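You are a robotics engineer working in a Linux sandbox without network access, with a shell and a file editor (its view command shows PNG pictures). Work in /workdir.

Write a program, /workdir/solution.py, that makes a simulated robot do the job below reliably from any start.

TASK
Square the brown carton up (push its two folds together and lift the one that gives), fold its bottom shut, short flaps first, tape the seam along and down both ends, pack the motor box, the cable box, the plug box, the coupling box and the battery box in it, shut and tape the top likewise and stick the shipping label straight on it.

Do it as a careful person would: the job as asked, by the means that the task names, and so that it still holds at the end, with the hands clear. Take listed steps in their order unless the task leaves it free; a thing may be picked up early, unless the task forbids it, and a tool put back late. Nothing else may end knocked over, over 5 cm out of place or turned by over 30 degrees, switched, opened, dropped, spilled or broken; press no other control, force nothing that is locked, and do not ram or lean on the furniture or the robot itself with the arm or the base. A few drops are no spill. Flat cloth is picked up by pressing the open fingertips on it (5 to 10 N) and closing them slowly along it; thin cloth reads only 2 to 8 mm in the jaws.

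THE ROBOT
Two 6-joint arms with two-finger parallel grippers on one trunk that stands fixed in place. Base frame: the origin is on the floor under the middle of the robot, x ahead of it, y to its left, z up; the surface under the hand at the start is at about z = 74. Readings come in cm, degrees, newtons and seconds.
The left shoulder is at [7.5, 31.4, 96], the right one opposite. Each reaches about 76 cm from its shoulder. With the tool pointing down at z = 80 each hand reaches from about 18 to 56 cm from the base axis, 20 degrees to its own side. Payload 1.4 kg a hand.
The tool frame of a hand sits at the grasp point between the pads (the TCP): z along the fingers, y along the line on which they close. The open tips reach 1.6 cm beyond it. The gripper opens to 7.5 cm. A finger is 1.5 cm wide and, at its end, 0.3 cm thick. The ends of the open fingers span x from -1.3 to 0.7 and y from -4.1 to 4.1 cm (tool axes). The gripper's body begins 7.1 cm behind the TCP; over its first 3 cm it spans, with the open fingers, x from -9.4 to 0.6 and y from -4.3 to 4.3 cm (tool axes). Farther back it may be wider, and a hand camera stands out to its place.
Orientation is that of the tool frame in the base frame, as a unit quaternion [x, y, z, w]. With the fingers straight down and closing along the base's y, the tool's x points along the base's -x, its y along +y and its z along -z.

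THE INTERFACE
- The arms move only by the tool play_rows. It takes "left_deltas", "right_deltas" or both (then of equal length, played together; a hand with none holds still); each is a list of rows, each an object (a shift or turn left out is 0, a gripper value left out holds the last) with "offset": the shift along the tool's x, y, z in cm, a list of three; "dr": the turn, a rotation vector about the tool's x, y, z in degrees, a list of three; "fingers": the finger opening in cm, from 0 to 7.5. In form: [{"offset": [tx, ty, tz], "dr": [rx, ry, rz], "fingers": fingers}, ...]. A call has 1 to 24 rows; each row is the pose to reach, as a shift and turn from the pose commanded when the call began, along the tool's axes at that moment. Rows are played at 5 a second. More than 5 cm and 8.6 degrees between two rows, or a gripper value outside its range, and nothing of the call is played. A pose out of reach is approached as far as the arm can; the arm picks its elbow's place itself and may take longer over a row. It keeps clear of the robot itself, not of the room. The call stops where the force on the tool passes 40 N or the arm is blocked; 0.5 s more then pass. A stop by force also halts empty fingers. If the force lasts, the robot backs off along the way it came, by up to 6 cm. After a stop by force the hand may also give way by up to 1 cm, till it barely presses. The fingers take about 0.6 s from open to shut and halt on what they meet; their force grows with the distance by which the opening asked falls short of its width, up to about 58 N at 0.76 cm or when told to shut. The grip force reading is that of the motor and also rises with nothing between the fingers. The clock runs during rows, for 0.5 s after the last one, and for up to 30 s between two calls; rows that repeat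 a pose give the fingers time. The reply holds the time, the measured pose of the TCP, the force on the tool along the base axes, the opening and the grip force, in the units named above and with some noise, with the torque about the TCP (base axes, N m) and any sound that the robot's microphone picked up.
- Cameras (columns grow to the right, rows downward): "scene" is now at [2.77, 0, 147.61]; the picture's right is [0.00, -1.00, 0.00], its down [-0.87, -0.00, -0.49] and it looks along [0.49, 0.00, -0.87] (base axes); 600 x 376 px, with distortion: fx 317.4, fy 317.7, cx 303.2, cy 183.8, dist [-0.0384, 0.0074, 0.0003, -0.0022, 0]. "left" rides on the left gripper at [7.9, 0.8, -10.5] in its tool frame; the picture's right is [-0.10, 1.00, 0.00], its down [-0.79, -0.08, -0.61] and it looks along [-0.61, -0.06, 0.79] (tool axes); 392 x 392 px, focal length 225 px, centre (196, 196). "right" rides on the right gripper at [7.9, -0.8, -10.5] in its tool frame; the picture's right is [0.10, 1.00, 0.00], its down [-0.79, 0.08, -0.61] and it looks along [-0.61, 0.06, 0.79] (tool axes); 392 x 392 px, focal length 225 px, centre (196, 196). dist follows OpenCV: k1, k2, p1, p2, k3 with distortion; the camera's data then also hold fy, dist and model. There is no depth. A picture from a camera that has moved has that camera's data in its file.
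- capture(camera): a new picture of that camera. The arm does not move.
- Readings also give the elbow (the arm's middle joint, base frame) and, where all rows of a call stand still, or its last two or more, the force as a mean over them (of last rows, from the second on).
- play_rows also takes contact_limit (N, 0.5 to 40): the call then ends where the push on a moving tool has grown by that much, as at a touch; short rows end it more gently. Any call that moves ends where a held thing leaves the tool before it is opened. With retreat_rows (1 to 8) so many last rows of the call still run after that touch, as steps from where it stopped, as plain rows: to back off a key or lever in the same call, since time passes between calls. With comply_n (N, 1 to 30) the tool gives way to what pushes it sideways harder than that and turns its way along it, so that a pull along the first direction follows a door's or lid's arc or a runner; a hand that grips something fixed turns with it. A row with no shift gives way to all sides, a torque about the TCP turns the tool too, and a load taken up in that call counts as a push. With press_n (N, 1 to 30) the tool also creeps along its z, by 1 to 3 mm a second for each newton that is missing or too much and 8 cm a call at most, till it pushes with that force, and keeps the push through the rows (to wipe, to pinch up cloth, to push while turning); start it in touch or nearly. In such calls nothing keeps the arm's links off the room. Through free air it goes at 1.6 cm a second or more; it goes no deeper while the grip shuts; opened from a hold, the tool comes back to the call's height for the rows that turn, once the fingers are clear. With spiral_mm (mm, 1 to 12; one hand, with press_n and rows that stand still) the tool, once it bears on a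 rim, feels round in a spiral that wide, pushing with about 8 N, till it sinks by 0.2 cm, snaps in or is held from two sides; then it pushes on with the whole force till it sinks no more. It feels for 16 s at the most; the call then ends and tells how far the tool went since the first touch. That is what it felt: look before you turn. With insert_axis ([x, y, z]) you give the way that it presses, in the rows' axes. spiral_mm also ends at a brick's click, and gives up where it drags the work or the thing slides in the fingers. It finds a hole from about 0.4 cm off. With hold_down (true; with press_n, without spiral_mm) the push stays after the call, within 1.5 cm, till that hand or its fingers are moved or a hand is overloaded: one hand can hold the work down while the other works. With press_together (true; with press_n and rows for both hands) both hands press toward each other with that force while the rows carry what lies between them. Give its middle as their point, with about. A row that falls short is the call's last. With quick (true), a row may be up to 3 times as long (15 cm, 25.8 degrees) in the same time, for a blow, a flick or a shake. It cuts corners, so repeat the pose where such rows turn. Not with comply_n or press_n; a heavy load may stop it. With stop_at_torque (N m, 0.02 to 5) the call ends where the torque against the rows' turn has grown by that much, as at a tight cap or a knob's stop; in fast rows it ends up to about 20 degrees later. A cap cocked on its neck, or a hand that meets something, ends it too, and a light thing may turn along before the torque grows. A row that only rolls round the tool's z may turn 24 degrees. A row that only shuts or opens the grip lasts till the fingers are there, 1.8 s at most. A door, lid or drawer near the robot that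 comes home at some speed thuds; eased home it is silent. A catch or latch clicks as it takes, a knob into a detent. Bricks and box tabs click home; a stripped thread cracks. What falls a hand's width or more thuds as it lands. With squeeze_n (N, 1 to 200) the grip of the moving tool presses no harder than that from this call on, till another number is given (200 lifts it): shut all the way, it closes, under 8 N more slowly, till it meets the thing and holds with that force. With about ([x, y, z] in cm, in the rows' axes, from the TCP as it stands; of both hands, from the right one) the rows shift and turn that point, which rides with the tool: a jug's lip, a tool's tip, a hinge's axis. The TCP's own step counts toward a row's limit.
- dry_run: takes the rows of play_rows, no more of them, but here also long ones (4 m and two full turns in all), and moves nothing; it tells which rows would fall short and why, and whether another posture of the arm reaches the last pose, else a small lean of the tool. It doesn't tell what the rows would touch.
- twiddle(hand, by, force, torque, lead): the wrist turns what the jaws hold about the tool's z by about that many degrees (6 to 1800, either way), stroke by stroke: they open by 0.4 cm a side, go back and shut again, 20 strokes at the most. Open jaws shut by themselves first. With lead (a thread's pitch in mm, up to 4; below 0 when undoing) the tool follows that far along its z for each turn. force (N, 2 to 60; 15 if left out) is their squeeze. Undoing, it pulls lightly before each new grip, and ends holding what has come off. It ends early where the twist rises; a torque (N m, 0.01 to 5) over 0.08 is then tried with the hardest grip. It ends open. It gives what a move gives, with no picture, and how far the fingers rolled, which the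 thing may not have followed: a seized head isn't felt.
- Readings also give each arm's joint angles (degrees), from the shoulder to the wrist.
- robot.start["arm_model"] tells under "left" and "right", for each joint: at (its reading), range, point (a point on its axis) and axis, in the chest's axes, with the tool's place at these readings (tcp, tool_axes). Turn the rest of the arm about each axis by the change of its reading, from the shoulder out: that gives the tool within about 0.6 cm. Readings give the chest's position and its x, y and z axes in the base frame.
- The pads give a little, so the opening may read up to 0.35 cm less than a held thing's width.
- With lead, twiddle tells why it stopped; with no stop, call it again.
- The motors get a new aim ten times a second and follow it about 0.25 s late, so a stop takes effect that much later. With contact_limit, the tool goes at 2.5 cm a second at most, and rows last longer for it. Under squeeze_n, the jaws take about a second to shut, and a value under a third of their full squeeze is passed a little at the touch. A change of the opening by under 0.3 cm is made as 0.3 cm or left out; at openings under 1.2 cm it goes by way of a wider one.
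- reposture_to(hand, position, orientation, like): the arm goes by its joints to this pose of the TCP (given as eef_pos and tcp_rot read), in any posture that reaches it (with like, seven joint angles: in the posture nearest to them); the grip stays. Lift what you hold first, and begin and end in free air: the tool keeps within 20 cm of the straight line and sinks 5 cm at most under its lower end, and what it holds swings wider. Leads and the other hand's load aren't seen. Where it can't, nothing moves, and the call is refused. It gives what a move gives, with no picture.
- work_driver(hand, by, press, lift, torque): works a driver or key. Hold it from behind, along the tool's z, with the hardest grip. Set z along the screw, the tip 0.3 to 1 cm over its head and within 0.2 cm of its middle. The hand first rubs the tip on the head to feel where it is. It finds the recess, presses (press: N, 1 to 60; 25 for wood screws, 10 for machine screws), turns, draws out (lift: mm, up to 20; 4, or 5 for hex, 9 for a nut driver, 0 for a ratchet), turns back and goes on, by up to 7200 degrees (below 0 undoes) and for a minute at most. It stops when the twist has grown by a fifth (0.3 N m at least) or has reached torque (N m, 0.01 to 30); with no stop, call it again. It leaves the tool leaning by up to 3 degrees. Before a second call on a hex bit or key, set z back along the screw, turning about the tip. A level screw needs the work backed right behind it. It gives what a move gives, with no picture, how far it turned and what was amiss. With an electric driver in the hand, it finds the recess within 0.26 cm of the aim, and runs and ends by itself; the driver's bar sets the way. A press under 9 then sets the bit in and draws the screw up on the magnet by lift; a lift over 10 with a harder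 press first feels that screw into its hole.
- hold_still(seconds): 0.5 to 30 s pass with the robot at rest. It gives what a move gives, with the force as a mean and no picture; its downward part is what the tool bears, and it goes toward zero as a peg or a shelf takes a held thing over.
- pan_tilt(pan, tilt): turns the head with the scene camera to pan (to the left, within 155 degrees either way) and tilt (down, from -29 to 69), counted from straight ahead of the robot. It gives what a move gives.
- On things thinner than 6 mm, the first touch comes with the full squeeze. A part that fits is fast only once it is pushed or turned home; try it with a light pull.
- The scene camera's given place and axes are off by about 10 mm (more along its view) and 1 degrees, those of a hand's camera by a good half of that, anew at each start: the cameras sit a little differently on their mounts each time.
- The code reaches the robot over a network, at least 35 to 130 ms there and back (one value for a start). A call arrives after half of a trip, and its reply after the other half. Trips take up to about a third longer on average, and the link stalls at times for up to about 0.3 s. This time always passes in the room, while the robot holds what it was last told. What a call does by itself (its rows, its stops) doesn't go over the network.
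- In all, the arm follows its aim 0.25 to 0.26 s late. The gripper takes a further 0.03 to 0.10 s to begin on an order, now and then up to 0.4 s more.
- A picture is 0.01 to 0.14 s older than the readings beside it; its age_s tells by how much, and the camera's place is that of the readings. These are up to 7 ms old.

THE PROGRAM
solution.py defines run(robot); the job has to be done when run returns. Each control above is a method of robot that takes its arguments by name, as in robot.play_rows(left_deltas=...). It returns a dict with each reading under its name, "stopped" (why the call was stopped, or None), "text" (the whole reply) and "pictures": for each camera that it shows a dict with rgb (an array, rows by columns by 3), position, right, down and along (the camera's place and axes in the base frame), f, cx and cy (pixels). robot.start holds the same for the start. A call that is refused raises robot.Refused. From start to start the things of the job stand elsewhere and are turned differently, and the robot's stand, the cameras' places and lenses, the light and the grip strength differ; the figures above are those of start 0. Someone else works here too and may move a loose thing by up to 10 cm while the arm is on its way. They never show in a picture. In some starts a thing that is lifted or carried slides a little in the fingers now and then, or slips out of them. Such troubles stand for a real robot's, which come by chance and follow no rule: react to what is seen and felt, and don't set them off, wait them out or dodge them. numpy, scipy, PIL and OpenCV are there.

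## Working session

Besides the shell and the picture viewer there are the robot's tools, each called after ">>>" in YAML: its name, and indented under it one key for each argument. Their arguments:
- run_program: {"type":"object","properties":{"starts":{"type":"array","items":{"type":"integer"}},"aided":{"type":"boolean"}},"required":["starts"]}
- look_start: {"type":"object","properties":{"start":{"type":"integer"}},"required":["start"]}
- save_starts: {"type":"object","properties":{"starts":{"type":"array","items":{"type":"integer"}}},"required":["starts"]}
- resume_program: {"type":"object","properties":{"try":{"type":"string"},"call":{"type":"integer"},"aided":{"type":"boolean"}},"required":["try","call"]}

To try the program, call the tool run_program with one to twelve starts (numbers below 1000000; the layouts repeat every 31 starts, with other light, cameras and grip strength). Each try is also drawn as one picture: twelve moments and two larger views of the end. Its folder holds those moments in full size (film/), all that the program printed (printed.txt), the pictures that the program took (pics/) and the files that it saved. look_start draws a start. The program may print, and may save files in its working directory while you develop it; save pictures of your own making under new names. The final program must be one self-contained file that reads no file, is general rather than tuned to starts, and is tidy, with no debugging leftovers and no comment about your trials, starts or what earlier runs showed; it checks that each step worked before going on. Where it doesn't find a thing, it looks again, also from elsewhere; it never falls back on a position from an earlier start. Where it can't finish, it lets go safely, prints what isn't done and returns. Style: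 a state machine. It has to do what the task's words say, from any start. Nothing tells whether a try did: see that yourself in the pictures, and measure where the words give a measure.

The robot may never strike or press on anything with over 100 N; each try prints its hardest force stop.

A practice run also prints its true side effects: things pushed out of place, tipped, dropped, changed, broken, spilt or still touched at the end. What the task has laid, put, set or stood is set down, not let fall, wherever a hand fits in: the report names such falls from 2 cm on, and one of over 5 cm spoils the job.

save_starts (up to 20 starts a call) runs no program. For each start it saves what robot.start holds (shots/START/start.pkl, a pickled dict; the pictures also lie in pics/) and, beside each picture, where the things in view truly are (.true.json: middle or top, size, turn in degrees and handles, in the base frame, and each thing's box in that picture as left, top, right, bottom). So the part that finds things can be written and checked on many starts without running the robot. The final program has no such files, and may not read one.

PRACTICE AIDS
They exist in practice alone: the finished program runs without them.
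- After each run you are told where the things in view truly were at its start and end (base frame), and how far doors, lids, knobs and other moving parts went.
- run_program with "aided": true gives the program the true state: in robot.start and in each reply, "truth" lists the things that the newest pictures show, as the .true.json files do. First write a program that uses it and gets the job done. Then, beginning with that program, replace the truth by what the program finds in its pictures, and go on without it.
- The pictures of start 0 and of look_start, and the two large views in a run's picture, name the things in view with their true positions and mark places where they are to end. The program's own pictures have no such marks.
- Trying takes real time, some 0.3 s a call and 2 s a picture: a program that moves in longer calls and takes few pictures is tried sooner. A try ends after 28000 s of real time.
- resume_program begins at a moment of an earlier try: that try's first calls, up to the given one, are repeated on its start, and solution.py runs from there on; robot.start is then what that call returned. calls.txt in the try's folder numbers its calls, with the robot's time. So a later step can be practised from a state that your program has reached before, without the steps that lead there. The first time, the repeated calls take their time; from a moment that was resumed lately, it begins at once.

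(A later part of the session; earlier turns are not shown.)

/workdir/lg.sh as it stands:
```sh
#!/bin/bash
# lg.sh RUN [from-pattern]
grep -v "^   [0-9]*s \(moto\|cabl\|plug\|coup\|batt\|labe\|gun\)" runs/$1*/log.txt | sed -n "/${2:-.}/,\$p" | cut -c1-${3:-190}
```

```bash
cd /workdir; sed -n 263,378p new/job.py
```

```text
        path = [bench.place[name] @ inv(before) @ T for T in path]
        rig.follow({"left": path[1:2]})
        rig.settle("left")
        rig.follow({"left": path[2:]}, step=1, push={"left": [-3 * Z] * (len(path) - 3) + [NONE]})
        bench.note(name, goal)

    # Making the carton

    def squaring(self):
        """Poses and pushes for the hands that open the carton and bend it past square, and the carton's place after them."""
        x, y, yaw, corner = self.bench.carton
        F = flat(x, y, yaw)
        keys = [key for key in self.SQUARING if key[0] > corner + 5 or key[0] > 90]
        keys = [(corner if corner > 10 else 0, 4, 0, *keys[0][3:5], 46, 0)] + keys

        def plan(along, shift, pitch):
            poses, pushes = {h: [] for h in HANDS}, {h: [] for h in HANDS}
            for angle, force, share, depth, rise, *leans in keys:
                r = 17 - depth * (angle > 90)
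                points = (vec(along, 12.3 - rise * cos(angle), 0.1 + rise * sin(angle)),
                          vec(along, -11.8 - r * cos(angle) - 0.15 * depth, max(r * sin(angle) - depth * (angle <= 90) - 0.3, 0.1)))
                for h, p, lean in zip(HANDS, points, leans):
                    poses[h].append(F @ tip(p - share * shift * Y, turn(Y, -pitch) @ tool(vec(0, -SIDE[h] * sin(lean), -cos(lean)), -X)))
                    pushes[h].append(F[:3, :3] @ unit(points[1] - points[0]) * SIDE[h] * force - 2 * Z * (p[2] < 0.2))
            for h in HANDS:
                out = F[:3, 1] * SIDE[h]
                poses[h] = [pose(1.6 * out + z * Z) @ poses[h][0] for z in (5, 1.2, 0)] + poses[h] + [pose(7 * out + 2 * Z) @ poses[h][-1]]
                pushes[h] = [NONE, NONE, -1.5 * Z] + pushes[h] + [NONE]
            return poses, pushes
        options = []
        for along, shift in itertools.product((0, -3, 3), (0, 5, 10)):
            plans = [(*plan(along, shift, pitch), 0.3 * abs(pitch)) for pitch in (0, 10, -10, 20, -20, 30)]
            rated = {h: max(((self.rig.rate(h, poses[h], 0, ["carton", "gun", *BOXES]) - cost, poses[h], pushes[h]) for poses, pushes, cost in plans),
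                            key=first) for h in HANDS}
            place = apply(F, -shift * Y)
            options.append((min(r[0] for r in rated.values()) - abs(along) - 0.5 * abs(place[1]), rated, (*place[:2], yaw)))
        _, rated, place = max(options, key=first)
        return {h: rated[h][1] for h in HANDS}, {h: rated[h][2] for h in HANDS}, place

    def square(self):
        """Push the folds together, lift the right one, and bend the walls past square so that they stay."""
        bench, rig = self.bench, self.rig
        bench.look("carton")
        poses, pushes, place = self.squaring()

        def go(part, step=1.2):
            """Gives the distance between the fingertips."""
            rig.follow({h: poses[h][part] for h in HANDS}, step=step, deg=4, push={h: pushes[h][part] for h in HANDS}, most_give=22)
            return np.linalg.norm(apply(rig.now["left"], TIP) - apply(rig.now["right"], TIP))
        bench.approach({h: poses[h][0] for h in HANDS}, dict.fromkeys(HANDS, 0))
        go(slice(1, 2))
        rig.settle(*HANDS)
        span = go(slice(2, 4), 0.3)
        if bench.carton[3] < 10:
            if span - go(slice(4, 10), 0.7) < 1.3:
                go(slice(4, 1, -1))
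                raise Trouble("its folds do not give")
            go(slice(10, -3))
        else:
            go(slice(4, -3))
        rig.wait(3)
        go(slice(-3, None))
        bench.note_carton((*place, 87))
        rig.park()
        for corner in (87, 45, 5):
            bench.note_carton((*place, corner))
            if bench.spot(self.eyes.capture("scene"), "carton"):
                break
        if not 78 < bench.carton[3] < 102:
            raise Trouble("its corners stand at %.0f degrees" % bench.carton[3])
        return "turn_over"

    def clamping(self, half, stations):
        """Poses and pushes that lead the carton between the backs of two fingers, and how well the arms can take them.

        A station gives the point midway between the fingers, the direction of the left one from there, and their spin about that line.
        Each finger touches with one corner of its tip, so that the carton is free to swing."""
        start, stop = stations[0], stations[-1]
        weight = sum(WEIGHT[name] for name in self.packed)
        squeeze, lift = 6.5 + 0.5 * weight, 0.45 * weight
        keys = ([(start[0] + 3 * Z, *start[1:], 3, 0, 0), (*start, 1.5, 0, 0), (*start, 0, 0, 0), (*start, 0, squeeze, 0)]
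                + [(*station, 0, squeeze, lift) for station in stations[1:-1]] + [(*stop, 0, squeeze, 0), (*stop, 0.3, 0, 0), (*stop, 4, 0, 0)])

        def way(h, angle):
            poses, pushes = [], []
            for p, line, spin, clear, inward, upward in keys:
                out = SIDE[h] * line
                R = turn(line, angle + spin) @ tool(np.cross(line, Z) * cos(38) - out * sin(38), -Z - 0.15 * out)
                poses.append(tip(p + out * (half + clear) - 0.55 * R[:, 0], R))
                pushes.append(upward * Z - inward * out)
            return self.rig.rate(h, poses, 0, ["carton", *self.packed]), poses, pushes
        ways = {h: max((way(h, angle) for angle in range(0, 160, 5)), key=first) for h in HANDS}
        return min(w[0] for w in ways.values()), ways

    def clamp(self, rate, ways):
        rig = self.rig
        if rate < -15:
            raise Trouble("the hands cannot get at the carton's sides")
        self.bench.approach({h: ways[h][1][0] for h in HANDS}, dict.fromkeys(HANDS, 0))
        rig.follow({h: ways[h][1][1:2] for h in HANDS})
        rig.settle(*HANDS)
        for part, step in ((slice(2, 4), 0.5), (slice(4, -2), 0.9), (slice(-2, None), 1.5)):
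            rig.follow({h: ways[h][1][part] for h in HANDS}, step=step, deg=4, push={h: ways[h][2][part] for h in HANDS})

    def swing(self, half, start, stop, foot, ahead):
        """Lift the carton off its middle, so that its weight swings it over, and tip it down over the edge that hangs lowest.

        start and stop are stations. That edge ends foot behind the point held; it is first put down farther ahead than that."""
        way, height = np.cross(stop[1], Z), stop[0][2] - TABLE
        arc = [stop[0] + way * (ahead - foot + foot * cos(t) - height * sin(t)) + Z * (foot * sin(t) + height * (cos(t) - 1) + 0.1)
               for t in np.linspace(bearing((height, foot)) - 3, 0, 6)]
        top = vec(*start[0][:2], TABLE + 20)
        rise = [(start[0] * (1 - t) + top * t, *start[1:]) for t in (0, 0.5, 1)]
        self.clamp(*self.clamping(half, rise + [(p, *stop[1:]) for p in [vec(*arc[0][:2], top[2]), *arc, stop[0]]]))

    def move_carton(self, place):
```

```bash
cd /workdir; cat new/rig.py new/model.py
```

```text
class Rig:
    """The robot's arms, driven by true poses in the base frame.

    The joints are soft, so each command leads its goal by what friction, the load and the wanted push will take."""
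    STIFFNESS = np.radians([80, 80, 80, 10, 10, 10])
    FRICTION, DRAG = vec(0.47, 0.33, 0.42, 0.9, 0.9, 0.9), vec(0.14, 0.14, 0.15, 0.6, 0.6, 0.6)
    SAG = vec(0, 0.08, 0.3, 0, 0, 0)
    FLEX, PLAY = vec(0, 0.08, 0.1, 0.35, 0.35, 0.3), vec(0.15, 0.1, 0.03, 0.08, 0.12, 0.05)
    ZEROED = vec(0, 17, 80, 82, 90, 0)
    PARKED = vec(-50, 0, 110, 60, 90, 0)

    def __init__(self, robot):
        self.robot = robot
        chest = np.array(robot.start["chest position"], float)
        self.ideal, self.arm = ({h: Arm(robot.start["arm_model"][h], chest) for h in HANDS} for _ in range(2))
        self.room = Room(self.arm)
        self.bias, self.slack, self.trim = ({h: np.zeros(6) for h in HANDS} for _ in range(3))
        self.push = {h: NONE for h in HANDS}
        self.point = {h: TIP for h in HANDS}
        self.load = {h: (0.0, NONE) for h in HANDS}
        self.motors, self.angles, self.now, self.opening = {}, {}, {}, {}
        self.read(robot.start)
        self.goal, self.sent = dict(self.angles), dict(self.motors)
        self.unsure = set(HANDS)

    def read(self, reply):
        for h in HANDS:
            if h + "_joint angles" in reply:
                self.motors[h] = np.array(reply[h + "_joint angles"], float)[Arm.USED] + self.bias[h]
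                self.angles[h] = self.motors[h] + self.give(h, self.motors[h])
                self.now[h] = self.arm[h].fk(self.angles[h])
                self.opening[h] = reply[h + "_opening"]
        return reply

    def shift(self, hand, bias):
        """Where the arm's foot lies for these errors of its joints, given that the tool is read right in the posture of its zeroing."""
        return (self.ideal[hand].fk(self.ZEROED) - self.ideal[hand].fk(self.ZEROED + bias))[:3, 3]

    def correct(self, hand, bias, shift):
        """From now on take the joints to lie this far from their readings, and the arm's foot this far from its model's."""
        arm, change = self.arm[hand], bias - self.bias[hand]
        arm.lo, arm.hi, arm.base = arm.lo + change, arm.hi + change, self.ideal[hand].base + shift
        for angles in (self.bias, self.motors, self.angles, self.goal, self.sent):
            angles[hand] = angles[hand] + change
        self.now[hand] = arm.fk(self.angles[hand])

    def aimed(self, hand):
        return self.arm[hand].fk(self.goal[hand])

    def lag(self, hand):
        """How far the hand's working point is from its goal."""
        return apply(self.now[hand], self.point[hand]) - apply(self.aimed(hand), self.point[hand])

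    def carry(self, hand, balls=(), weight=0.0, centre=NONE, point=TIP):
        """Take note of what the hand holds, in the tool's axes; by default, nothing."""
        self.room.held[hand] = np.reshape(balls, (-1, 4))
        self.load[hand], self.point[hand] = (weight, centre), point

    def burden(self, hand, q):
        """The joint torques that bear the load."""
        arm, (weight, centre) = self.arm[hand], self.load[hand]
        return arm.torques(q, apply(arm.fk(q), centre), weight * Z)

    def weight(self, hand, q):
        """The joint torques that bear the arm itself and the load."""
        arm = self.arm[hand]
        own = arm.torques(q, apply(arm.fk(q), (-2, 0, -11)), 7.5 * Z) + arm.torques(q, arm.joints(q)[1:3].mean(0), 18 * Z) * (0, 1, 1, 0, 0, 0)
        return own + self.burden(hand, q)

    def give(self, hand, q):
        """How far the links lie from the motors' angles: they bend under the weight and trail by their play."""
        return -self.FLEX * self.weight(hand, q) - self.PLAY * self.slack[hand]

    def lead(self, hand, q, push, most_give=9.0):
        """The joint command that holds the arm at q while it pushes with this force, or with as much as the joints are let to give."""
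        arm = self.arm[hand]
        torque = arm.torques(q, apply(arm.fk(q), self.point[hand]), push)
        torque /= max(1, np.abs(torque / self.STIFFNESS).max() / most_give)
        friction = (self.FRICTION + self.DRAG * np.abs(torque + self.weight(hand, q))) * self.slack[hand]
        ahead = (torque + self.burden(hand, q)) / self.STIFFNESS + friction - self.SAG - self.give(hand, q) + self.trim[hand]
        q = np.clip(q + ahead, arm.lo + 0.5, arm.hi - 0.5)
        straight = max(0, 4 - arm.bend + self.bias[hand][2] - q[2])
        return q + straight * vec(0, -0.5, 1, -0.5, 0, 0)

    def play(self, commands, fingers=None, **options):
        """Send joint commands as rows, with rows put between where a step is too long."""
        def told(h, q):
            return self.ideal[h].fk(q - self.bias[h])
        rows = {h: [self.sent[h]] for h in commands}
        for ends in zip(*commands.values()):
            steps = [gap(told(h, rows[h][-1]), told(h, q)) for h, q in zip(commands, ends)]
            n = max(1, math.ceil(max(max(d / 4.6, a / 8.0) for d, a in steps)))
            for h, q in zip(commands, ends):
                rows[h] += list(np.linspace(rows[h][-1], q, n + 1)[1:])
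        for i in range(1, len(next(iter(rows.values()))), 24):
            deltas = {}
            for h, path in rows.items():
                steps = [inv(told(h, self.sent[h])) @ told(h, q) for q in path[i:i + 24]]
                grip = {"fingers": float(min(fingers[h], 7.5))} if fingers and h in fingers else {}
                deltas[h + "_deltas"] = [dict(grip, offset=D[:3, 3].tolist(), dr=rotvec(D[:3, :3]).tolist()) for D in steps]
            try:
                reply = self.read(self.robot.play_rows(**deltas, **options))
                why = reply["stopped"] or next(("%s: %s" % item for item in reply.items() if "out of reach" in item[0]), None)
            except self.robot.Refused as refusal:
                why = str(refusal)
            for h, path in rows.items():
                self.sent[h] = path[i:i + 24][-1]
                if why:
                    self.sent[h], self.goal[h] = self.motors[h], self.angles[h]
                    self.slack[h], self.trim[h], self.push[h] = np.zeros(6), np.zeros(6), NONE
                    self.unsure.add(h)
            if why:
                raise Trouble("a move was cut short (%s)" % why)

    def run(self, angles, pushes=None, fingers=None, most_give=9.0):
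        """Lead the arms through these joint angles, one row each."""
        commands = {h: [] for h in angles}
        for h, path in angles.items():
            for i, q in enumerate(path):
                self.slack[h] = np.clip(self.slack[h] + (q - self.goal[h]) / 0.25, -1, 1)
                self.trim[h] = self.trim[h] * np.exp(-np.abs(q - self.goal[h]) / 3)
                self.goal[h], self.push[h] = q, pushes[h][i] if pushes else NONE
                commands[h].append(self.lead(h, q, self.push[h], most_give))
        self.play(commands, fingers)

    def solve(self, hand, T):
        q, margin = self.arm[hand].ik(T)
        if margin < -4:
            raise Trouble("the %s hand cannot reach %s" % (hand, T[:3, 3].round()))
        return q

    def follow(self, paths, step=1.5, deg=5.0, push=None, fingers=None, **options):
        """Go straight through way poses, the hands in time with each other. push gives a force for all poses or for each."""
        angles, pushes = {h: [] for h in paths}, {h: [] for h in paths}
        last = {h: (self.aimed(h), self.push[h]) for h in paths}
        for i in range(len(next(iter(paths.values())))):
            ends = {h: (paths[h][i], np.broadcast_to(push[h], (len(paths[h]), 3))[i] if push else NONE) for h in paths}
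            sizes = [(*gap(last[h][0], ends[h][0]), np.linalg.norm(ends[h][1] - last[h][1])) for h in paths]
            n = max(1, math.ceil(max(max(d / step, a / deg, f / 3) for d, a, f in sizes) - 1e-6))
            for h, t in itertools.product(paths, np.arange(1, n + 1) / n):
                angles[h].append(self.solve(h, blend(last[h][0], ends[h][0], t)))
                pushes[h].append(last[h][1] * (1 - t) + ends[h][1] * t)
            last = ends
        self.run(angles, pushes, fingers, **options)

    def press(self, forces):
        """Change the push of the hands where they are."""
        self.follow({h: [self.aimed(h)] for h in forces}, push=forces)

    def gauge(self, hand, opening, skip=(), alone=True):
        other = OTHER[hand]
        return self.room.gauge(hand, opening, None if alone else self.room.balls(other, self.goal[other], self.opening[other]), skip)

    def rate(self, hand, poses, opening=0.0, skip=()):
        """How well the arm can take these poses: 24 when far from its joints' limits and 2 cm clear of things, below 0 if it cannot."""
        Q = []
        margin = 20
        for T in poses:
            q, spare = self.arm[hand].ik(T)
            Q.append(q)
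            margin = min(margin, spare)
            if margin < 0:
                return margin - 100
        gaps = self.gauge(hand, opening, skip)(np.array(Q))
        clear = 10 * min(gaps[:, 2:].min(), gaps[..., 1:].min(), 2)
        return min(margin, clear) * (1 + max(margin, clear) / 100)

    def travel(self, goals, fingers=None):
        """Bring the hands to these poses or joint angles by clear ways, together where they keep apart."""
        goals = {h: g if g.ndim == 1 else self.solve(h, g) for h, g in goals.items()}
        rows = {}
        for h, q in goals.items():
            gaps = self.gauge(h, max(self.opening[h], (fingers or {}).get(h, 0)), alone=len(goals) == 2)
            rows[h] = self.pace(h, self.room.way(h, self.goal[h], q, gaps))
        if len(rows) == 2:
            n = max(len(r) for r in rows.values())
            rows = {h: np.vstack([r] + [r[-1]] * (n - len(r))) for h, r in rows.items()}
            apart = self.apart(rows["left"], rows["right"])
            if apart.min() < min(4, apart[0] - 0.5, apart[-1] - 0.5):
                for h in HANDS if self.apart(rows["left"][0], goals["right"]).min() < 4 else HANDS[::-1]:
                    self.travel({h: goals[h]}, fingers)
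                return
        self.run(rows, fingers=fingers)

    def apart(self, left, right, opening=7.5):
        """The gap between the arms, for each pair of their sets of angles."""
        left, right = np.broadcast_arrays(left, right)
        return self.room.gauge("left", opening, self.room.balls("right", right, opening))(left)[..., -1].min(1)

    def pace(self, hand, corners):
        """Rows along a way that start and stop gently."""
        Q = np.vstack([corners[0]] + [self.room.line(a, b, 1.0)[1:] for a, b in zip(corners, corners[1:])])
        _, tcp, R = self.arm[hand].frames(Q)
        turned = np.degrees(Rot.from_matrix(R[:-1].transpose(0, 2, 1) @ R[1:]).magnitude())
        along = np.append(0, np.cumsum(np.maximum(np.linalg.norm(np.diff(tcp, axis=0), axis=1) / 3.8, turned / 6.5) + 1e-6))
        n = math.ceil(along[-1]) + 2
        speed = np.minimum(np.minimum(np.arange(n) + 1, n - np.arange(n)) / 3, 1)
        return np.column_stack([np.interp(np.cumsum(speed) / speed.sum() * along[-1], along, q) for q in Q.T])

    def settle(self, *hands):
        """In free air, take out what is left between the goal and the pose reached."""
        for _ in range(3):
            commands = {}
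            for h in (h for h in hands if np.linalg.norm(self.lag(h)) > 0.2):
                error = self.goal[h] - self.angles[h]
                behind, past = error * self.slack[h] >= 0, (error * self.slack[h] < 0) & (np.abs(error) > 0.3)
                self.trim[h] = self.trim[h] + np.where(behind | past, error, 0) * 0.8
                self.slack[h] = np.where(past, -np.sign(self.slack[h]), self.slack[h])
                commands[h] = [self.lead(h, self.goal[h], self.push[h])] * 2
            if commands:
                self.play(commands)

    def reach(self, goals, fingers=None):
        self.travel(goals, fingers)
        self.settle(*goals)

    def grip(self, hand, opening, rows=3, **options):
        """The arm is told to move by a hair: told to stand still as it lets go, the robot would drop the command's lead."""
        self.play({hand: [self.sent[hand] + 0.02] * rows}, {hand: opening}, **options)

    def wait(self, seconds):
        self.read(self.robot.hold_still(seconds=seconds))

    def park(self, *hands):
        """Put the arms aside, out of the head's view. There a command that has got out of step is set anew."""
        goals = {h: self.PARKED for h in hands or HANDS if np.abs(self.goal[h] - self.PARKED).max() > 1}
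        if goals:
            self.travel(goals)
        for h in self.unsure.intersection(hands or HANDS):
            q = self.sent[h] - self.bias[h]
            T = self.ideal[h].fk(q)
            self.read(self.robot.reposture_to(hand=h, position=T[:3, 3].tolist(), orientation=Rot.from_matrix(T[:3, :3]).as_quat().tolist(),
                                              like=np.insert(q, 2, 0).tolist()))
            self.unsure.remove(h)

    def back_off(self, hand):
        """Stop pushing and move up and away from whatever the hand is near."""
        gaps = self.gauge(hand, self.opening[hand], alone=False)
        self.goal[hand] = self.angles[hand]
        steps = [2 * unit(d) for d in itertools.product((-1, 0, 1), (-1, 0, 1), (0, 1)) if any(d)]
        path = [self.now[hand]]
        for _ in range(10):
            poses = [pose(step) @ path[-1] for step in steps]
            Q, margins = zip(*(self.arm[hand].ik(T) for T in poses))
            crowding = np.maximum(3 - gaps(np.array(Q)), 0).max(1).sum(1)
            best = int(np.argmin(crowding - 0.3 * np.array(steps)[:, 2] + 100 * (np.array(margins) < 0)))
            if margins[best] < 0 or not crowding.any():
                break
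            path.append(poses[best])
            if not crowding[best]:
                break
        self.follow({hand: path})


# The carton's frame lies at its middle, with x along the long walls. Flaps are listed in the order of FLAPS.
FLAPS = {"right": (-Y, 8.7, 5.05), "far": (X, 12.17, 4.65), "left": (Y, 8.7, 5.05), "near": (-X, 12.17, 4.65)}
OPEN, SHUT = (0, 0, 0, 0), (90, 90, 90, 90)
MIDDLE = {"bottom up": TABLE + 13.55, "upright": TABLE + 5.25}
LID, FLOOR = 5.27, -4.45

# Size (along the fingers, across them, height) and colour, in the order of packing.
BOXES = {"motor": ((12.5, 5.2, 4.3), "white"), "cable": ((11.0, 5.5, 3.6), "orange tape"), "plug": ((7.0, 4.8, 3.2), "green"),
         "coupling": ((4.2, 5.2, 4.0), "blue"), "battery": ((3.4, 6.0, 2.6), "yellow")}
WEIGHT = {"motor": 4.6, "cable": 1.8, "plug": 0.85, "coupling": 0.75, "battery": 0.35, "gun": 4.5}

# The gun's frame: x from the handle to the nose, z along the roll's axle, which stands upright on the table.
GUN_HEIGHT = TABLE + 2.9
HUB, HANDLE, ROLLER = vec(3.62, 1.15, 0), vec(-8.72, -1.44, 0), vec(13.9, -4.65, 0)
GUN_BALLS = np.array([(*HUB, 6.0), (9.5, -2.5, 0, 3.2), (13.5, -4.2, 0, 3.2)] + [(x, -1.44, 0, 1.8) for x in (-4, -7.5, -11, -14)])

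# The label's frame: x along it, away from the end that sticks out of the feeder.
LABEL, LABEL_HEIGHT = (11.4, 7.6, 0.02), TABLE + 7.5


def carton_blocks(C, corner, upper, lower):
    """The carton's walls and flaps. corner is the angle between two walls; a flap's angle is 90 when it is shut."""
    d, n = vec(-cos(corner), sin(corner), 0), vec(sin(corner), cos(corner), 0)
    walls = ((-8.5 * d - 0.2 * Y, -Y, 24.0), (12 * X + 0.17 * n, n, 17.0), (8.5 * d + 0.2 * Y, Y, 24.0), (-12 * X - 0.17 * n, -n, 17.0))
    blocks = []
    for (middle, out, width), (_, _, hinge), angles in zip(walls, FLAPS.values(), zip(upper, lower)):
        along = vec(-out[1], out[0], 0)
        blocks.append(block(C @ pose(middle, np.array([out, along, Z]).T), (0.38, width, 2 * hinge)))
        for end, angle in zip((Z, -Z), angles):
            run, face = end * cos(angle) - out * sin(angle), out * cos(angle) + end * sin(angle)
            blocks.append(block(C @ pose(middle + end * hinge + 4.25 * run, np.array([face, along, run]).T), (0.38, width - 0.6, 8.5)))
    return blocks


def lying(x, y, yaw, corner):
    """The frame of a carton that lies on a long wall, whose middle is at x, y; its top points along yaw."""
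    return flat(x, y, yaw) @ pose((0, -8.5 * cos(corner), 0.39 + 8.5 * sin(corner)), np.column_stack([Y, Z, X]))


def lying_blocks(values):
    return carton_blocks(lying(*values), values[3], OPEN, OPEN)


def standing(values, stance):
    return flat(*values[:3], MIDDLE[stance])


def standing_blocks(values, stance):
    """values: the carton's place and yaw, its corner angle and the angles of its upper flaps."""
    return carton_blocks(standing(values, stance), values[3], values[4:], OPEN if stance == "bottom up" else SHUT)


def box_balls(size):
    a, b, h = vec(*size) / 2 - 1
    return np.array([(x, y, z, 1.3) for x in np.linspace(-a, a, 2 + int(a)) for y in (-b, b) for z in (-h, h)])


def box_pose(values, size):
    return flat(*values[:3], TABLE + size[2] / 2)


def gun_blocks(G):
    return [block(G @ pose(HUB), (10.8, 10.8, 5.8)), block(G @ pose(HANDLE), (12.6, 2.2, 3)), block(G @ pose((12, -3, 0)), (6.5, 5.5, 5.8))]


def disc(T, radius, height):
    """A disc, made of strips."""
    return [block(T @ flat(0, 0, angle, 0), (2 * radius * cos(5), 2 * radius * sin(5), height)) for angle in range(0, 180, 10)]


def red_parts(G):
    """The gun's handle and the face of its hub."""
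    return [block(G @ pose(HANDLE), (12.4, 2.05, 2.6))] + disc(G @ pose(HUB + 2.45 * Z), 3.56, 0.1)


def feeder_blocks(L):
    return [block(L @ pose((2.7, 0, -3.8)), (11, 11.5, 7.5))]
```

```bash
cd /workdir; cat new/bench.py new/eyes.py
```

```text
class Bench:
    """Keeps track of the things on the table, picks them up and sets them down."""
    LOOKOUTS = {"left": ((35, 35), (55, 35), (60, 12), (30, 12)), "right": ((38, -38), (62, -35), (50, -12))}

    def __init__(self, robot):
        self.rig = Rig(robot)
        self.eyes = Eyes(self.rig)
        self.room = self.rig.room
        self.place, self.seen = {}, []
        self.hold = None
        self.stance, self.carton = "lying", None

    def blocks(self, name, T):
        return [block(T, self.eyes.size[name])] if name in BOXES else gun_blocks(T) if name == "gun" else feeder_blocks(T)

    def note(self, name, T):
        self.place[name] = T
        self.room.things[name] = self.blocks(name, T)

    def shape(self, values):
        return lying_blocks(values) if self.stance == "lying" else standing_blocks(values, self.stance)

    def note_carton(self, values, stance=None):
        self.stance, self.carton = stance or self.stance, vec(*values)
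        self.room.things["carton"] = self.shape(self.carton)

    def note_flaps(self, **angles):
        self.note_carton([*self.carton[:4]] + [angles.get(flap, now) for flap, now in zip(FLAPS, self.carton[4:])])

    def frame(self):
        return lying(*self.carton) if self.stance == "lying" else standing(self.carton, self.stance)

    def spot(self, pic, name, anywhere=True):
        """Look for a thing in the picture, first where it was, and note it if it is there."""
        if name == "carton":
            spread = (3, 3, 8, 20) if self.stance == "lying" else (3, 3, 8, 2) + (8,) * 4
            values = self.eyes.carton(pic, self.shape, self.carton, spread, anywhere)
            if values is not None:
                self.note_carton(values)
            return values is not None
        T = self.eyes.thing(pic, name, self.place[name]) if name in self.place else None
        if T is None and anywhere:
            T = self.eyes.thing(pic, name, taken=self.room.blocks(("table", "trunk", "unknown", name)))
        if T is not None:
            self.note(name, T)
        return T is not None

    def look(self, *names):
        """Look over the table with the arms aside. What the head misses of the things named, a hand looks for."""
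        self.rig.park()
        pic = self.eyes.capture("scene")
        self.seen = [name for name in dict.fromkeys(("carton", *names, *self.place)) if self.spot(pic, name)]
        for name in (name for name in names if name not in self.seen):
            hand = "right" if name in ("gun", "label") else "left"
            last = self.frame() if name == "carton" else self.place.get(name)
            targets = ([] if last is None else [last[:2, 3]]) + list(self.LOOKOUTS[hand])
            views = (pic for p in targets for pic in self.eyes.views(hand, vec(*p, TABLE + 3), 2))
            if not any(self.spot(pic, name) for pic in views):
                raise Trouble("the %s is not to be seen" % name)
        return self.frame()

    def approach(self, goals, fingers):
        """Bring the hands near the carton, and see that it is still where it was."""
        before = self.carton
        self.rig.reach(goals, fingers)
        if not self.spot(self.eyes.capture("scene"), "carton", False) or gap(flat(*before[:3]), flat(*self.carton[:3]))[0] > 1:
            raise Trouble("the carton is no longer where it was")
        self.note_carton(before)

    def confirm(self, hand, name):
        """The pose of a thing as a hand sees it from near by; it must still be about where it was."""
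        before = self.place[name]
        if not self.spot(self.eyes.capture(hand), name) or np.any(np.array(gap(before, self.place[name])) > (2, 15)):
            raise Trouble("the %s is no longer where it was" % name)
        return self.place[name]

    def pick(self, hand, name, grip, width, squeeze, way=None):
        """Grip a thing after a close look. grip is the tool's pose in the thing's frame, way the shift from which it comes in."""
        rig = self.rig
        way = -7 * grip[:3, 2] if way is None else way
        opening = min(width + 3.3, 7.5) if width else 5.5
        rig.reach({hand: self.place[name] @ pose(way) @ grip}, {hand: opening})
        T = self.confirm(hand, name)
        rig.follow({hand: [T @ pose(0.55 * way) @ grip]})
        rig.settle(hand)
        rig.follow({hand: [T @ grip]}, step=1)
        rig.grip(hand, 0, 6, squeeze_n=squeeze)
        if abs(rig.opening[hand] + 0.1 - width) > 0.55:
            rig.grip(hand, opening)
            rig.follow({hand: [T @ pose(way) @ grip]})
            raise Trouble("the fingers have missed the %s" % name)
        if width:
            del self.room.things[name]
            self.carry(hand, name, grip, self.place.pop(name))
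            rig.follow({hand: [up(T @ grip, 0.8), up(T @ pose(0.3 * way) @ grip, 3)]}, step=1)

    def carry(self, hand, name, grip, source):
        self.hold = (hand, name, grip, source)
        balls, centre, point = (GUN_BALLS, 2.5 * X, ROLLER) if name == "gun" else (box_balls(self.eyes.size[name]), NONE, NONE)
        B = inv(grip)
        self.rig.carry(hand, placed(B, balls), WEIGHT[name], apply(B, centre), apply(B, point))

    def regauge(self, most):
        """See how the thing sits in the fingers now, and give that grip. It may have moved by most (cm, degrees)."""
        hand, name, grip, source = self.hold
        seen = self.eyes.held(hand, name, grip)
        if seen is not None:
            self.carry(hand, name, seen, source)
            if np.any(np.array(gap(grip, seen)) > most):
                raise Trouble("the %s has slid in the fingers" % name)
        return self.hold[2]

    def lower(self, T):
        """Set the held thing down at T, from just above, and open the fingers a little."""
        rig = self.rig
        hand, name, grip, _ = self.hold
        rig.follow({hand: [up(T @ grip, 1.2)]}, step=1)
        rig.settle(hand)
        rig.follow({hand: [T @ grip]}, step=0.4)
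        rig.carry(hand)
        rig.press({hand: -Z})
        self.hold = None
        rig.grip(hand, rig.opening[hand] + 0.9)

    def put(self, T):
        """Set the held thing down on the table."""
        rig = self.rig
        hand, name, grip, _ = self.hold
        rig.travel({hand: up(T @ pose(-2 * grip[:3, 2]) @ grip, 3)})
        self.lower(T)
        self.note(name, T)
        rig.grip(hand, rig.opening[hand] + 1.5, 2)
        rig.follow({hand: [back(T @ grip, 6)]})

    def let_go(self):
        """After trouble: take the empty hands away, then set down what is held."""
        rig = self.rig
        empty = [h for h in HANDS if not self.hold or h != self.hold[0]]
        for h in empty:
            rig.carry(h)
            rig.grip(h, max(rig.opening[h], 1.5), 2)
            rig.back_off(h)
        if not self.hold:
            return rig.park()
        hand, name, _, source = self.hold
        rig.back_off(hand)
        with contextlib.suppress(Trouble):
            rig.park(*empty)
        if rig.opening[hand] > 1:
            self.put(source)
        self.hold = None
        self.note(name, source)
        self.let_go()


class Eyes:
    """Finds the things of the job by laying their outlines on the edges in pictures."""
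    CARD = "brown tape"
    HEAD_TILT = 58
    SLANT = 0.65  # the flat carton seems to slope away by so many degrees, its near edges being in shade

    def __init__(self, rig):
        self.rig = rig
        pics = {name: Picture(pic) for name, pic in rig.robot.start["pictures"].items()}
        self.teal = {name: pic.teal for name, pic in pics.items()}
        self.seat = {h: inv(rig.ideal[h].fk(rig.motors[h])) @ pics[h].T for h in HANDS}
        self.mount = {name: np.eye(4) for name in ("scene",) + HANDS}
        self.size = {name: size for name, (size, _) in BOXES.items()}
        self.table = None

    def capture(self, name):
        """A picture with its camera's true pose; one from a hand also holds the joints' readings."""
        rig = self.rig
        pic = Picture(rig.robot.capture(camera=name)["pictures"][name], self.teal[name])
        if name in HANDS:
            q = rig.ideal[name].ik(pic.T @ inv(self.seat[name]))[0]
            pic.readings = q + rig.give(name, q)
            pic.hand = rig.arm[name].fk(pic.readings + rig.bias[name])
            pic.T = pic.hand @ self.seat[name]
        pic.T = pic.T @ self.mount[name]
        return pic

    def viewpoints(self, hand, target, count, face):
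        """Joint angles, as unlike as may be, at which the hand's camera looks past the fingers at a target that faces this way."""
        rig = self.rig
        Q = rig.room.random.uniform((-60, -35, 30, -30, 35, -100), (55, 60, 150, 80, 135, 100), (120000, 6))
        _, tcp, R = rig.arm[hand].frames(Q)
        line = target - tcp - R @ self.seat[hand][:3, 3]
        way = np.linalg.norm(line, axis=1)
        ahead = R @ self.seat[hand][:3, :3] @ unit((0, -0.3, 1))
        Q = Q[((ahead * line).sum(1) > cos(13) * way) & (way > 27) & (way < 46) & (line @ face < -(0.45 + 0.15 * face[2]) * way)]
        Q = Q[rig.gauge(hand, 7.5, alone=False)(Q).min((1, 2)) > 3] if len(Q) else Q
        if not len(Q):
            return []
        chosen = [Q[np.argmin(np.abs(Q - np.median(Q, 0)).sum(1))]]
        while len(chosen) < count:
            chosen.append(Q[np.argmax(np.linalg.norm((Q[:, None] - chosen) * Room.WEIGHT ** 0.5, axis=2).min(1))])
        return chosen

    def views(self, hand, target, count, face=Z):
        """Pictures of the target from the hand's camera, each from elsewhere."""
        rig = self.rig
        ahead = self.viewpoints(hand, target, count, face)
        while ahead:
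            rig.travel({hand: ahead.pop(int(np.argmin([np.abs(q - rig.goal[hand]).sum() for q in ahead])))}, {hand: 7.5})
            rig.wait(0.5)
            yield self.capture(hand)

    def calibrate(self):
        """Measure how the cameras sit and how far the joints lie from their readings, on views of the flat carton. Gives its values."""
        rig = self.rig
        self.mount["scene"] = np.eye(4)
        rig.read(rig.robot.pan_tilt(pan=0, tilt=self.HEAD_TILT))
        rig.wait(0.5)
        before = self.capture("scene")
        place = self.flat_carton(before)
        if place is None:
            raise Trouble("the flat carton is not to be seen")
        pics = []
        for h in HANDS:
            pics += [(h, pic) for pic in self.views(h, vec(*place[:2], TABLE), 7)]
            rig.park(h)
        after = self.capture("scene")
        again = self.flat_carton(after)
        if again is None or np.abs(again - place).max() > 0.5:
            raise Trouble("the carton was moved while it was measured")
        return self.reconcile(place, after, pics)

    def reconcile(self, place, scene, pics):
        """Fit the carton's place and slant, the head camera's error, and each arm's joint errors, foot and camera mount."""
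        rig = self.rig

        def arms(x):
            return {h: (v[:6], rig.shift(h, v[:6]) + v[6:9], nudge(v[9:])) for h, v in zip(HANDS, x[12:].reshape(2, 15))}

        def draw(x):
            points = apply(pose((*x[:2], TABLE)) @ nudge(vec(0, 0, *x[3:6], 0)) @ pose((0, 0, -TABLE)), corners(lying_blocks((0, 0, x[2], 2))))
            errors, px = arms(x), [scene.project(points, scene.T @ nudge(x[6:12]))]
            for h, pic in pics:
                bias, shift, mount = errors[h]
                px.append(pic.project(points, pose(shift) @ rig.ideal[h].fk(pic.readings + bias) @ self.seat[h] @ mount))
            return px
        sights = [(pic, "brown", "table") for pic in [scene] + [pic for _, pic in pics]]
        arm = (0.5, 0.4, 0.6, 2.2, 1.6, 1.7, 0.15, 0.1, 0.1, 0.35, 0.35, 0.7, 0.35, 0.35, 0.45)
        x, misfits = fit(draw, sights, (*place[:3], 0, 0, self.SLANT, *np.zeros(36)), (4, 4, 3, 0.1, 0.2, 0.2, 0.6, 0.6, 1.7, 0.6, 0.6, 0.7) + arm * 2,
                         (40, 40, 30, 20, 12, 8, 5, 4, 3, 3), 3)
        if np.mean([len(m) > 50 and np.median(np.abs(m)) < 1.5 for m in misfits]) < 0.7:
            raise Trouble("the views of the carton do not agree")
        self.mount["scene"] = nudge(x[6:12])
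        for h, (bias, shift, self.mount[h]) in arms(x).items():
            rig.correct(h, bias, shift)
        return vec(*x[:3], 2)

    def flat_carton(self, pic):
        """Place, yaw and corner angle of the flat carton, in a picture whose camera is known only roughly."""
        for px in pic.patches("brown", 2000):
            (x, y), sides, angle = cv2.minAreaRect(pic.on_level(px, TABLE + 0.8)[:, :2].astype(np.float32))
            if 35 < max(sides) < 48 and 22 < min(sides) < 33:
                yaw = wrap(angle + 90 * (sides[0] > sides[1]), 180)
                return vec(x - 8.5 * sin(yaw), y + 8.5 * cos(yaw), yaw, 2)
        return None

    def surroundings(self, pic):
        """Note the table's outline, and give blocks for the white board that stands at its back."""
        self.table = cv2.convexHull(pic.on_level(pic.patches("table")[0], TABLE)[:, :2].astype(np.float32))
        for px in pic.patches("white", 2500):
            p = pic.on_level(px, TABLE)
            foot = p[p[:, 0] < np.percentile(p[:, 0], 1) + 8]
            if foot[:, 0].min() > 55:
                x, (low, high) = np.percentile(foot[:, 0], 3), np.percentile(foot[:, 1], (0, 100))
                return [block(pose((x + 12, (low + high) / 2, TABLE + 15)), (24, high - low, 30))]
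        return []

    def inside_table(self, p):
        return cv2.pointPolygonTest(self.table, (float(p[0]), float(p[1])), True)

    def middles(self, pic, colours, height, areas, taken=(), glare=""):
        """Where on the table the patches of these colours lie whose size, in square cm, is in the given range; not in the blocks taken.

        glare names colours that part of a patch may show instead."""
        for px in pic.patches(colours + glare):
            p = pic.on_level(px.mean(0), height)
            area = len(px) * (apply(inv(pic.T), p)[2] / pic.f[0]) ** 2
            if areas[0] < area < areas[1] and sample(pic.mask(colours), px).sum() > 6:
                if self.inside_table(p) > -2 and not (taken and distances(p, taken).min() < 1):
                    yield tuple((2 * p[:2]).round() / 2)

    def carton(self, pic, shape, guess, spread, anywhere):
        """The values of the carton's shape near the guess or, failing that, anywhere its colour is."""
        sight, reaches = (pic, self.CARD, "table white"), (20, 14, 9, 6, 4, 3, 2, 2)
        score, values = match(sight, shape, [guess], spread, reaches)
        if score < 0.6 and anywhere:
            middle = corners(shape(guess)).mean((0, 1))
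            guesses = [vec(*(guess[:2] + p - middle[:2]), guess[2] + yaw, *guess[3:])
                       for p in self.middles(pic, self.CARD, middle[2], (200, 2000)) for yaw in (0, -25, 25, -50, 50)]
            score, values = match(sight, shape, [guess] + guesses, spread, reaches)
        return values if score > 0.45 else None

    def thing(self, pic, name, near=None, taken=()):
        """The pose of a box, the gun or the label: about the pose near, or else anywhere but in the blocks taken."""
        guesses = None if near is None else [(*near[:2, 3], bearing(near[:3, 0]))]
        if name in BOXES:
            return self.box(pic, name, guesses, taken)
        return self.gun(pic, guesses) if name == "gun" else self.label(pic, guesses, taken)

    def level(self, sight, shape, height, guesses, spread, reaches):
        """How well a thing that lies level at this height fits, and its pose. Seen from a hand, the height may be a little off."""
        spread = (*spread, 0.01 if sight[0].hand is None else 0.3)
        score, values = match(sight, lambda v: shape(flat(*v)), [(*guess, height) for guess in guesses], spread, reaches)
        return (score, flat(*values)) if score and abs(values[3] - height) < 1.5 else (0, None)

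    def box(self, pic, name, guesses, taken):
        """Glare may make a box look grey or brown. One that has fallen may lie on another side; then its size is noted anew."""
        size, colour = self.size[name], BOXES[name][1]
        sights = (pic, colour + " grey", "table brown"), (pic, colour + " grey brown tape", "table")

        def laid(size, *search):
            return max(((*self.level(sight, lambda T: [block(T, size)], TABLE + size[2] / 2, *search), size) for sight in sights), key=first)
        if guesses:
            score, T, _ = laid(size, guesses, (1, 1, 8), (14, 9, 6, 4, 3, 2))
            return T if score > 0.55 else None
        areas = size[0] * size[1] * vec(0.25, 3)
        middles = {p for glare in ("", " grey brown") for p in self.middles(pic, colour, TABLE + 0.7 * size[2], areas, taken, glare)}
        search = [(*p, yaw) for p in middles for yaw in range(0, 180, 30)], (2, 2, 25), (6, 5, 4, 3, 2, 2)
        best = laid(size, *search)
        if best[0] < 0.7:
            sides = [s for s in itertools.permutations(size) if s[2] < 7.5 and (s[0] > s[1]) == (size[0] > size[1])]
            best = max((laid(s, *search) for s in sides), key=lambda found: found[0] + 0.12 * (found[2] == size))
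        if best[0] < 0.55:
            return None
        self.size[name] = best[2]
        return best[1]

    def gun(self, pic, guesses):
        if not guesses:
            middles = np.array(list(self.middles(pic, "red", GUN_HEIGHT + 2, (8, 70))))
            pairs = [(hub, bearing(hub - handle) - bearing(HUB - HANDLE)) for hub, handle in itertools.permutations(middles, 2)
                     if 9 < np.linalg.norm(hub - handle) < 16]
            guesses = [(*(hub - (turn(Z, yaw) @ HUB)[:2]), yaw) for hub, yaw in pairs]
        sight = (pic, "red", "table tape brown orange")
        score, values = match(sight, lambda v: red_parts(flat(*v, GUN_HEIGHT)), guesses, (1.5, 1.5, 6), (14, 9, 6, 4, 3, 2))
        return flat(*values, GUN_HEIGHT) if score > 0.5 else None

    def label(self, pic, guesses, taken):
        guesses = guesses or [(*p, yaw) for p in self.middles(pic, "paper", LABEL_HEIGHT, (35, 130), taken) for yaw in (0, -30, 30, -60, 60)]
        score, T = self.level((pic, "paper", "not paper"), lambda T: [block(T, LABEL)], LABEL_HEIGHT, guesses, (2, 2, 20), (8, 6, 4, 3, 2, 2))
        return T if score > 0.5 else None

    def taped(self, pic, points, across):
        """Whether there is tape at all of these points: it shows less blue than the card on either side of it."""
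        blue = sample(pic.tint[..., 1], pic.project(points[:, None] + np.outer((-5.5, 5.5, -1.2, 0, 1.2), across)))
        return (blue[:, :2].min(1) - blue[:, 2:].min(1)).min() > 0.12

    def held(self, hand, name, grip):
        """The tool's pose in the frame of the box or gun that it holds, which may have slid or turned between the pads."""
        pic = self.capture(hand)
        sight = (pic, "orange tape yellow", "not orange tape yellow red") if name == "gun" else (pic, BOXES[name][1] + " white", "table brown")

        def shape(values):
            T = pic.hand @ nudge(values) @ inv(grip)
            return disc(T @ pose(HUB), 5.33, 4.8) if name == "gun" else [block(T, self.size[name])]
        guesses = [(0, 0, 0, 0, angle, 0) for angle in (0, -8, 8)]
        score, values = match(sight, shape, guesses, (0.6, 0.15, 0.4, 0.7, 5, 0.7), (30, 20, 12, 8, 5, 3, 3))
        return grip @ inv(nudge(values)) if score > 0.35 else None
```

```bash
cd /workdir; ls runs/106_start31/pics | tail -30; ./lg.sh 106_start31 | tail -50; cat exp/t2.py; cat lastpics.py
```

```text
247_scene.json
247_scene.png
249_scene.json
249_scene.png
251_scene.json
251_scene.png
256_scene.json
256_scene.png
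258_scene.json
258_scene.png
260_scene.json
260_scene.png
262_scene.json
262_scene.png
264_scene.json
264_scene.png
266_scene.json
266_scene.png
268_scene.json
268_scene.png
[209 t=318] turn_over cpu1
   210s carton [35  4 14 84] e[-0.5 -0.   0. ] 0 tilt0 th84  q0.70
   clamp rate 24
   214 th84 [14.2 -0.  -3.7] [-13.6  -0.1  -3.5] C[36.   3.4 82.8] z[56. 14.  0.] [-0.2  0.1 -0.1] [-0.2  0.1 -0.1] [2. 1. 3.] [ 1. -3.  2.]
   219 th84 [12.4  0.1 -3.8] [-12.3  -0.   -3.5] C[36.   3.5 82.8] z[56. 14.  0.] [-0.3 -0.1  0.1] [-0.1  0.  -0. ] [-8.  8.  2.] [ 3. -9.  3.]
   221 th60 [11.4  2.2 -7.6] [-6.5 -8.2 -7.6] C[37.6 -0.7 87.6] z[  0.   0. -57.] [-0.2 -2.1  1.2] [-0.7  2.   1.2] [-6.  1. -3.] [ 5. -1.  0.]
   223 th60 [11.5  2.  -6.4] [-6.4 -8.5 -6.2] C[37.6 -0.7 87.6] z[  0.   0. -57.] [-0.5 -2.2  1.3] [-1.   1.9  1.1] [0. 2. 3.] [ 1. -1.  3.]
   225 th61 [ 7.2  9.  -4.3] [-4.2 -8.1 -4. ] C[42.2 -1.1 87.6] z[ -0.  -0. -57.] [-0.3 -2.   1.4] [-1.2  2.3  1.1] [-8. -2. -1.] [-6.  0.  1.]
   227 th61 [ 7.3  9.  -4.2] [-4.  -8.2 -4. ] C[42.3 -1.2 87.6] z[ -0.  -0. -57.] [-0.3 -2.   1.3] [-1.1  2.3  1.2] [-7. -1. -0.] [-5.  1.  1.]
   229 th61 [10.1 13.8 -3.3] [ -8.8 -12.8  -2.8] C[42.4 -1.2 87.6] z[  0.  -0. -57.] [ 0.2 -0.4  0.4] [ 0.1 -0.2  0. ] [-8. -1. -2.] [ 5.  2. -2.]
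   231s carton [ 42  -1 -35 119   1   3   3   3]  q0.83
[232 t=347] bottom_short cpu5

_clamp = Job.clamp
def clamp(job, rate, ways):
    _f = Rig.follow
    def follow(g, paths, **k):
        n = len(paths['left'])
        for a, b in ([(0, 3), (3, 4), (4, n - 1), (n - 1, n)] if n > 9 else [(0, n)]):
            kk = dict(k)
            if 'push' in kk: kk['push'] = {h: p[a:b] for h, p in kk['push'].items()}
            _f(g, {h: p[a:b] for h, p in paths.items()}, **kk)
            job.eyes.capture('scene')
            F, th = true_carton(g.robot.truth)
            s = 'th%.0f ' % th
            if F is not None:
                s += ' '.join('%s' % apply(inv(F), apply(g.now[h], TIP + 0.55 * X)) for h in HANDS) + ' C%s z%s' % (F[:3, 3], (F[:3, 2] * 57.3).round())
            print('  ', g.robot.n, s, *[g.lag(h) for h in HANDS], *[vec(*g.robot.last[h + '_force']).round() for h in HANDS])
    Rig.follow = follow
    print('   clamp rate %.0f' % rate)
    try: _clamp(job, rate, ways)
    finally: Rig.follow = _f
Job.clamp = clamp
import cv2,glob,numpy as np,sys
d=sys.argv[1]; items=[]
for a in sys.argv[2:]:
    cam,i=a.split(':'); f=sorted(glob.glob(f'runs/{d}*/pics/*_{cam}.png'))[int(i)]; im=cv2.imread(f)
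    im=cv2.resize(im[50:290,190:430],(480,480),interpolation=cv2.INTER_CUBIC) if cam=='scene' else cv2.resize(im,(480,480))
    cv2.putText(im,f.split('/')[-1],(4,16),0,0.5,(0,255,255),1); items.append(im)
while len(items)>3 and len(items)%3: items.append(items[0]*0)
cv2.imwrite('view/a.png',np.vstack([np.hstack(items[k:k+3]) for k in range(0,len(items),3)]))
```

```bash
cd /workdir; ls runs/106_start31/pics | head -40; tail -60 runs/106_start31/calls.txt | cut -c1-150 | head -70
```

```text
247_scene.json
247_scene.png
249_scene.json
249_scene.png
251_scene.json
251_scene.png
256_scene.json
256_scene.png
258_scene.json
258_scene.png
260_scene.json
260_scene.png
262_scene.json
262_scene.png
264_scene.json
264_scene.png
266_scene.json
266_scene.png
268_scene.json
268_scene.png
173 266.5 s play_rows
174 267.2 s play_rows
175 268.4 s play_rows
176 269.3 s play_rows
177 270.7 s play_rows
178 271.8 s hold_still
179 274.7 s play_rows
180 274.8 s capture
181 276.6 s hold_still
182 277.6 s hold_still
183 277.7 s capture
184 283.1 s play_rows
185 284.0 s play_rows
186 285.0 s play_rows
187 286.0 s play_rows
188 286.0 s capture
189 287.6 s play_rows
190 290.3 s play_rows
191 291.5 s play_rows
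192 291.5 s capture
193 292.9 s play_rows
194 293.0 s capture
195 294.4 s play_rows
196 294.4 s capture
197 295.8 s play_rows
198 295.8 s capture
199 297.4 s play_rows
200 297.5 s capture
201 299.1 s play_rows
202 299.2 s capture
203 304.8 s play_rows
204 308.3 s hold_still
205 312.0 s play_rows
206 315.5 s play_rows
207 315.5 s capture
208 316.8 s hold_still
209 317.8 s hold_still
210 317.9 s capture
211 322.6 s play_rows
212 322.7 s capture
213 324.1 s play_rows
214 324.1 s capture
215 325.3 s play_rows
216 326.3 s play_rows
217 327.2 s play_rows
218 329.0 s play_rows
219 329.1 s capture
220 334.2 s play_rows
221 334.3 s capture
222 335.4 s play_rows
223 335.5 s capture
224 338.2 s play_rows
225 338.3 s capture
226 339.2 s play_rows
227 339.3 s capture
228 341.3 s play_rows
229 341.3 s capture
230 345.4 s play_rows
231 345.5 s capture
232 347.4 s hold_still
```

```bash
cd /workdir; python3 lastpics.py 106_start31 scene:0 scene:2 scene:3 scene:4 scene:6 scene:9
```

```text
(no output)
```

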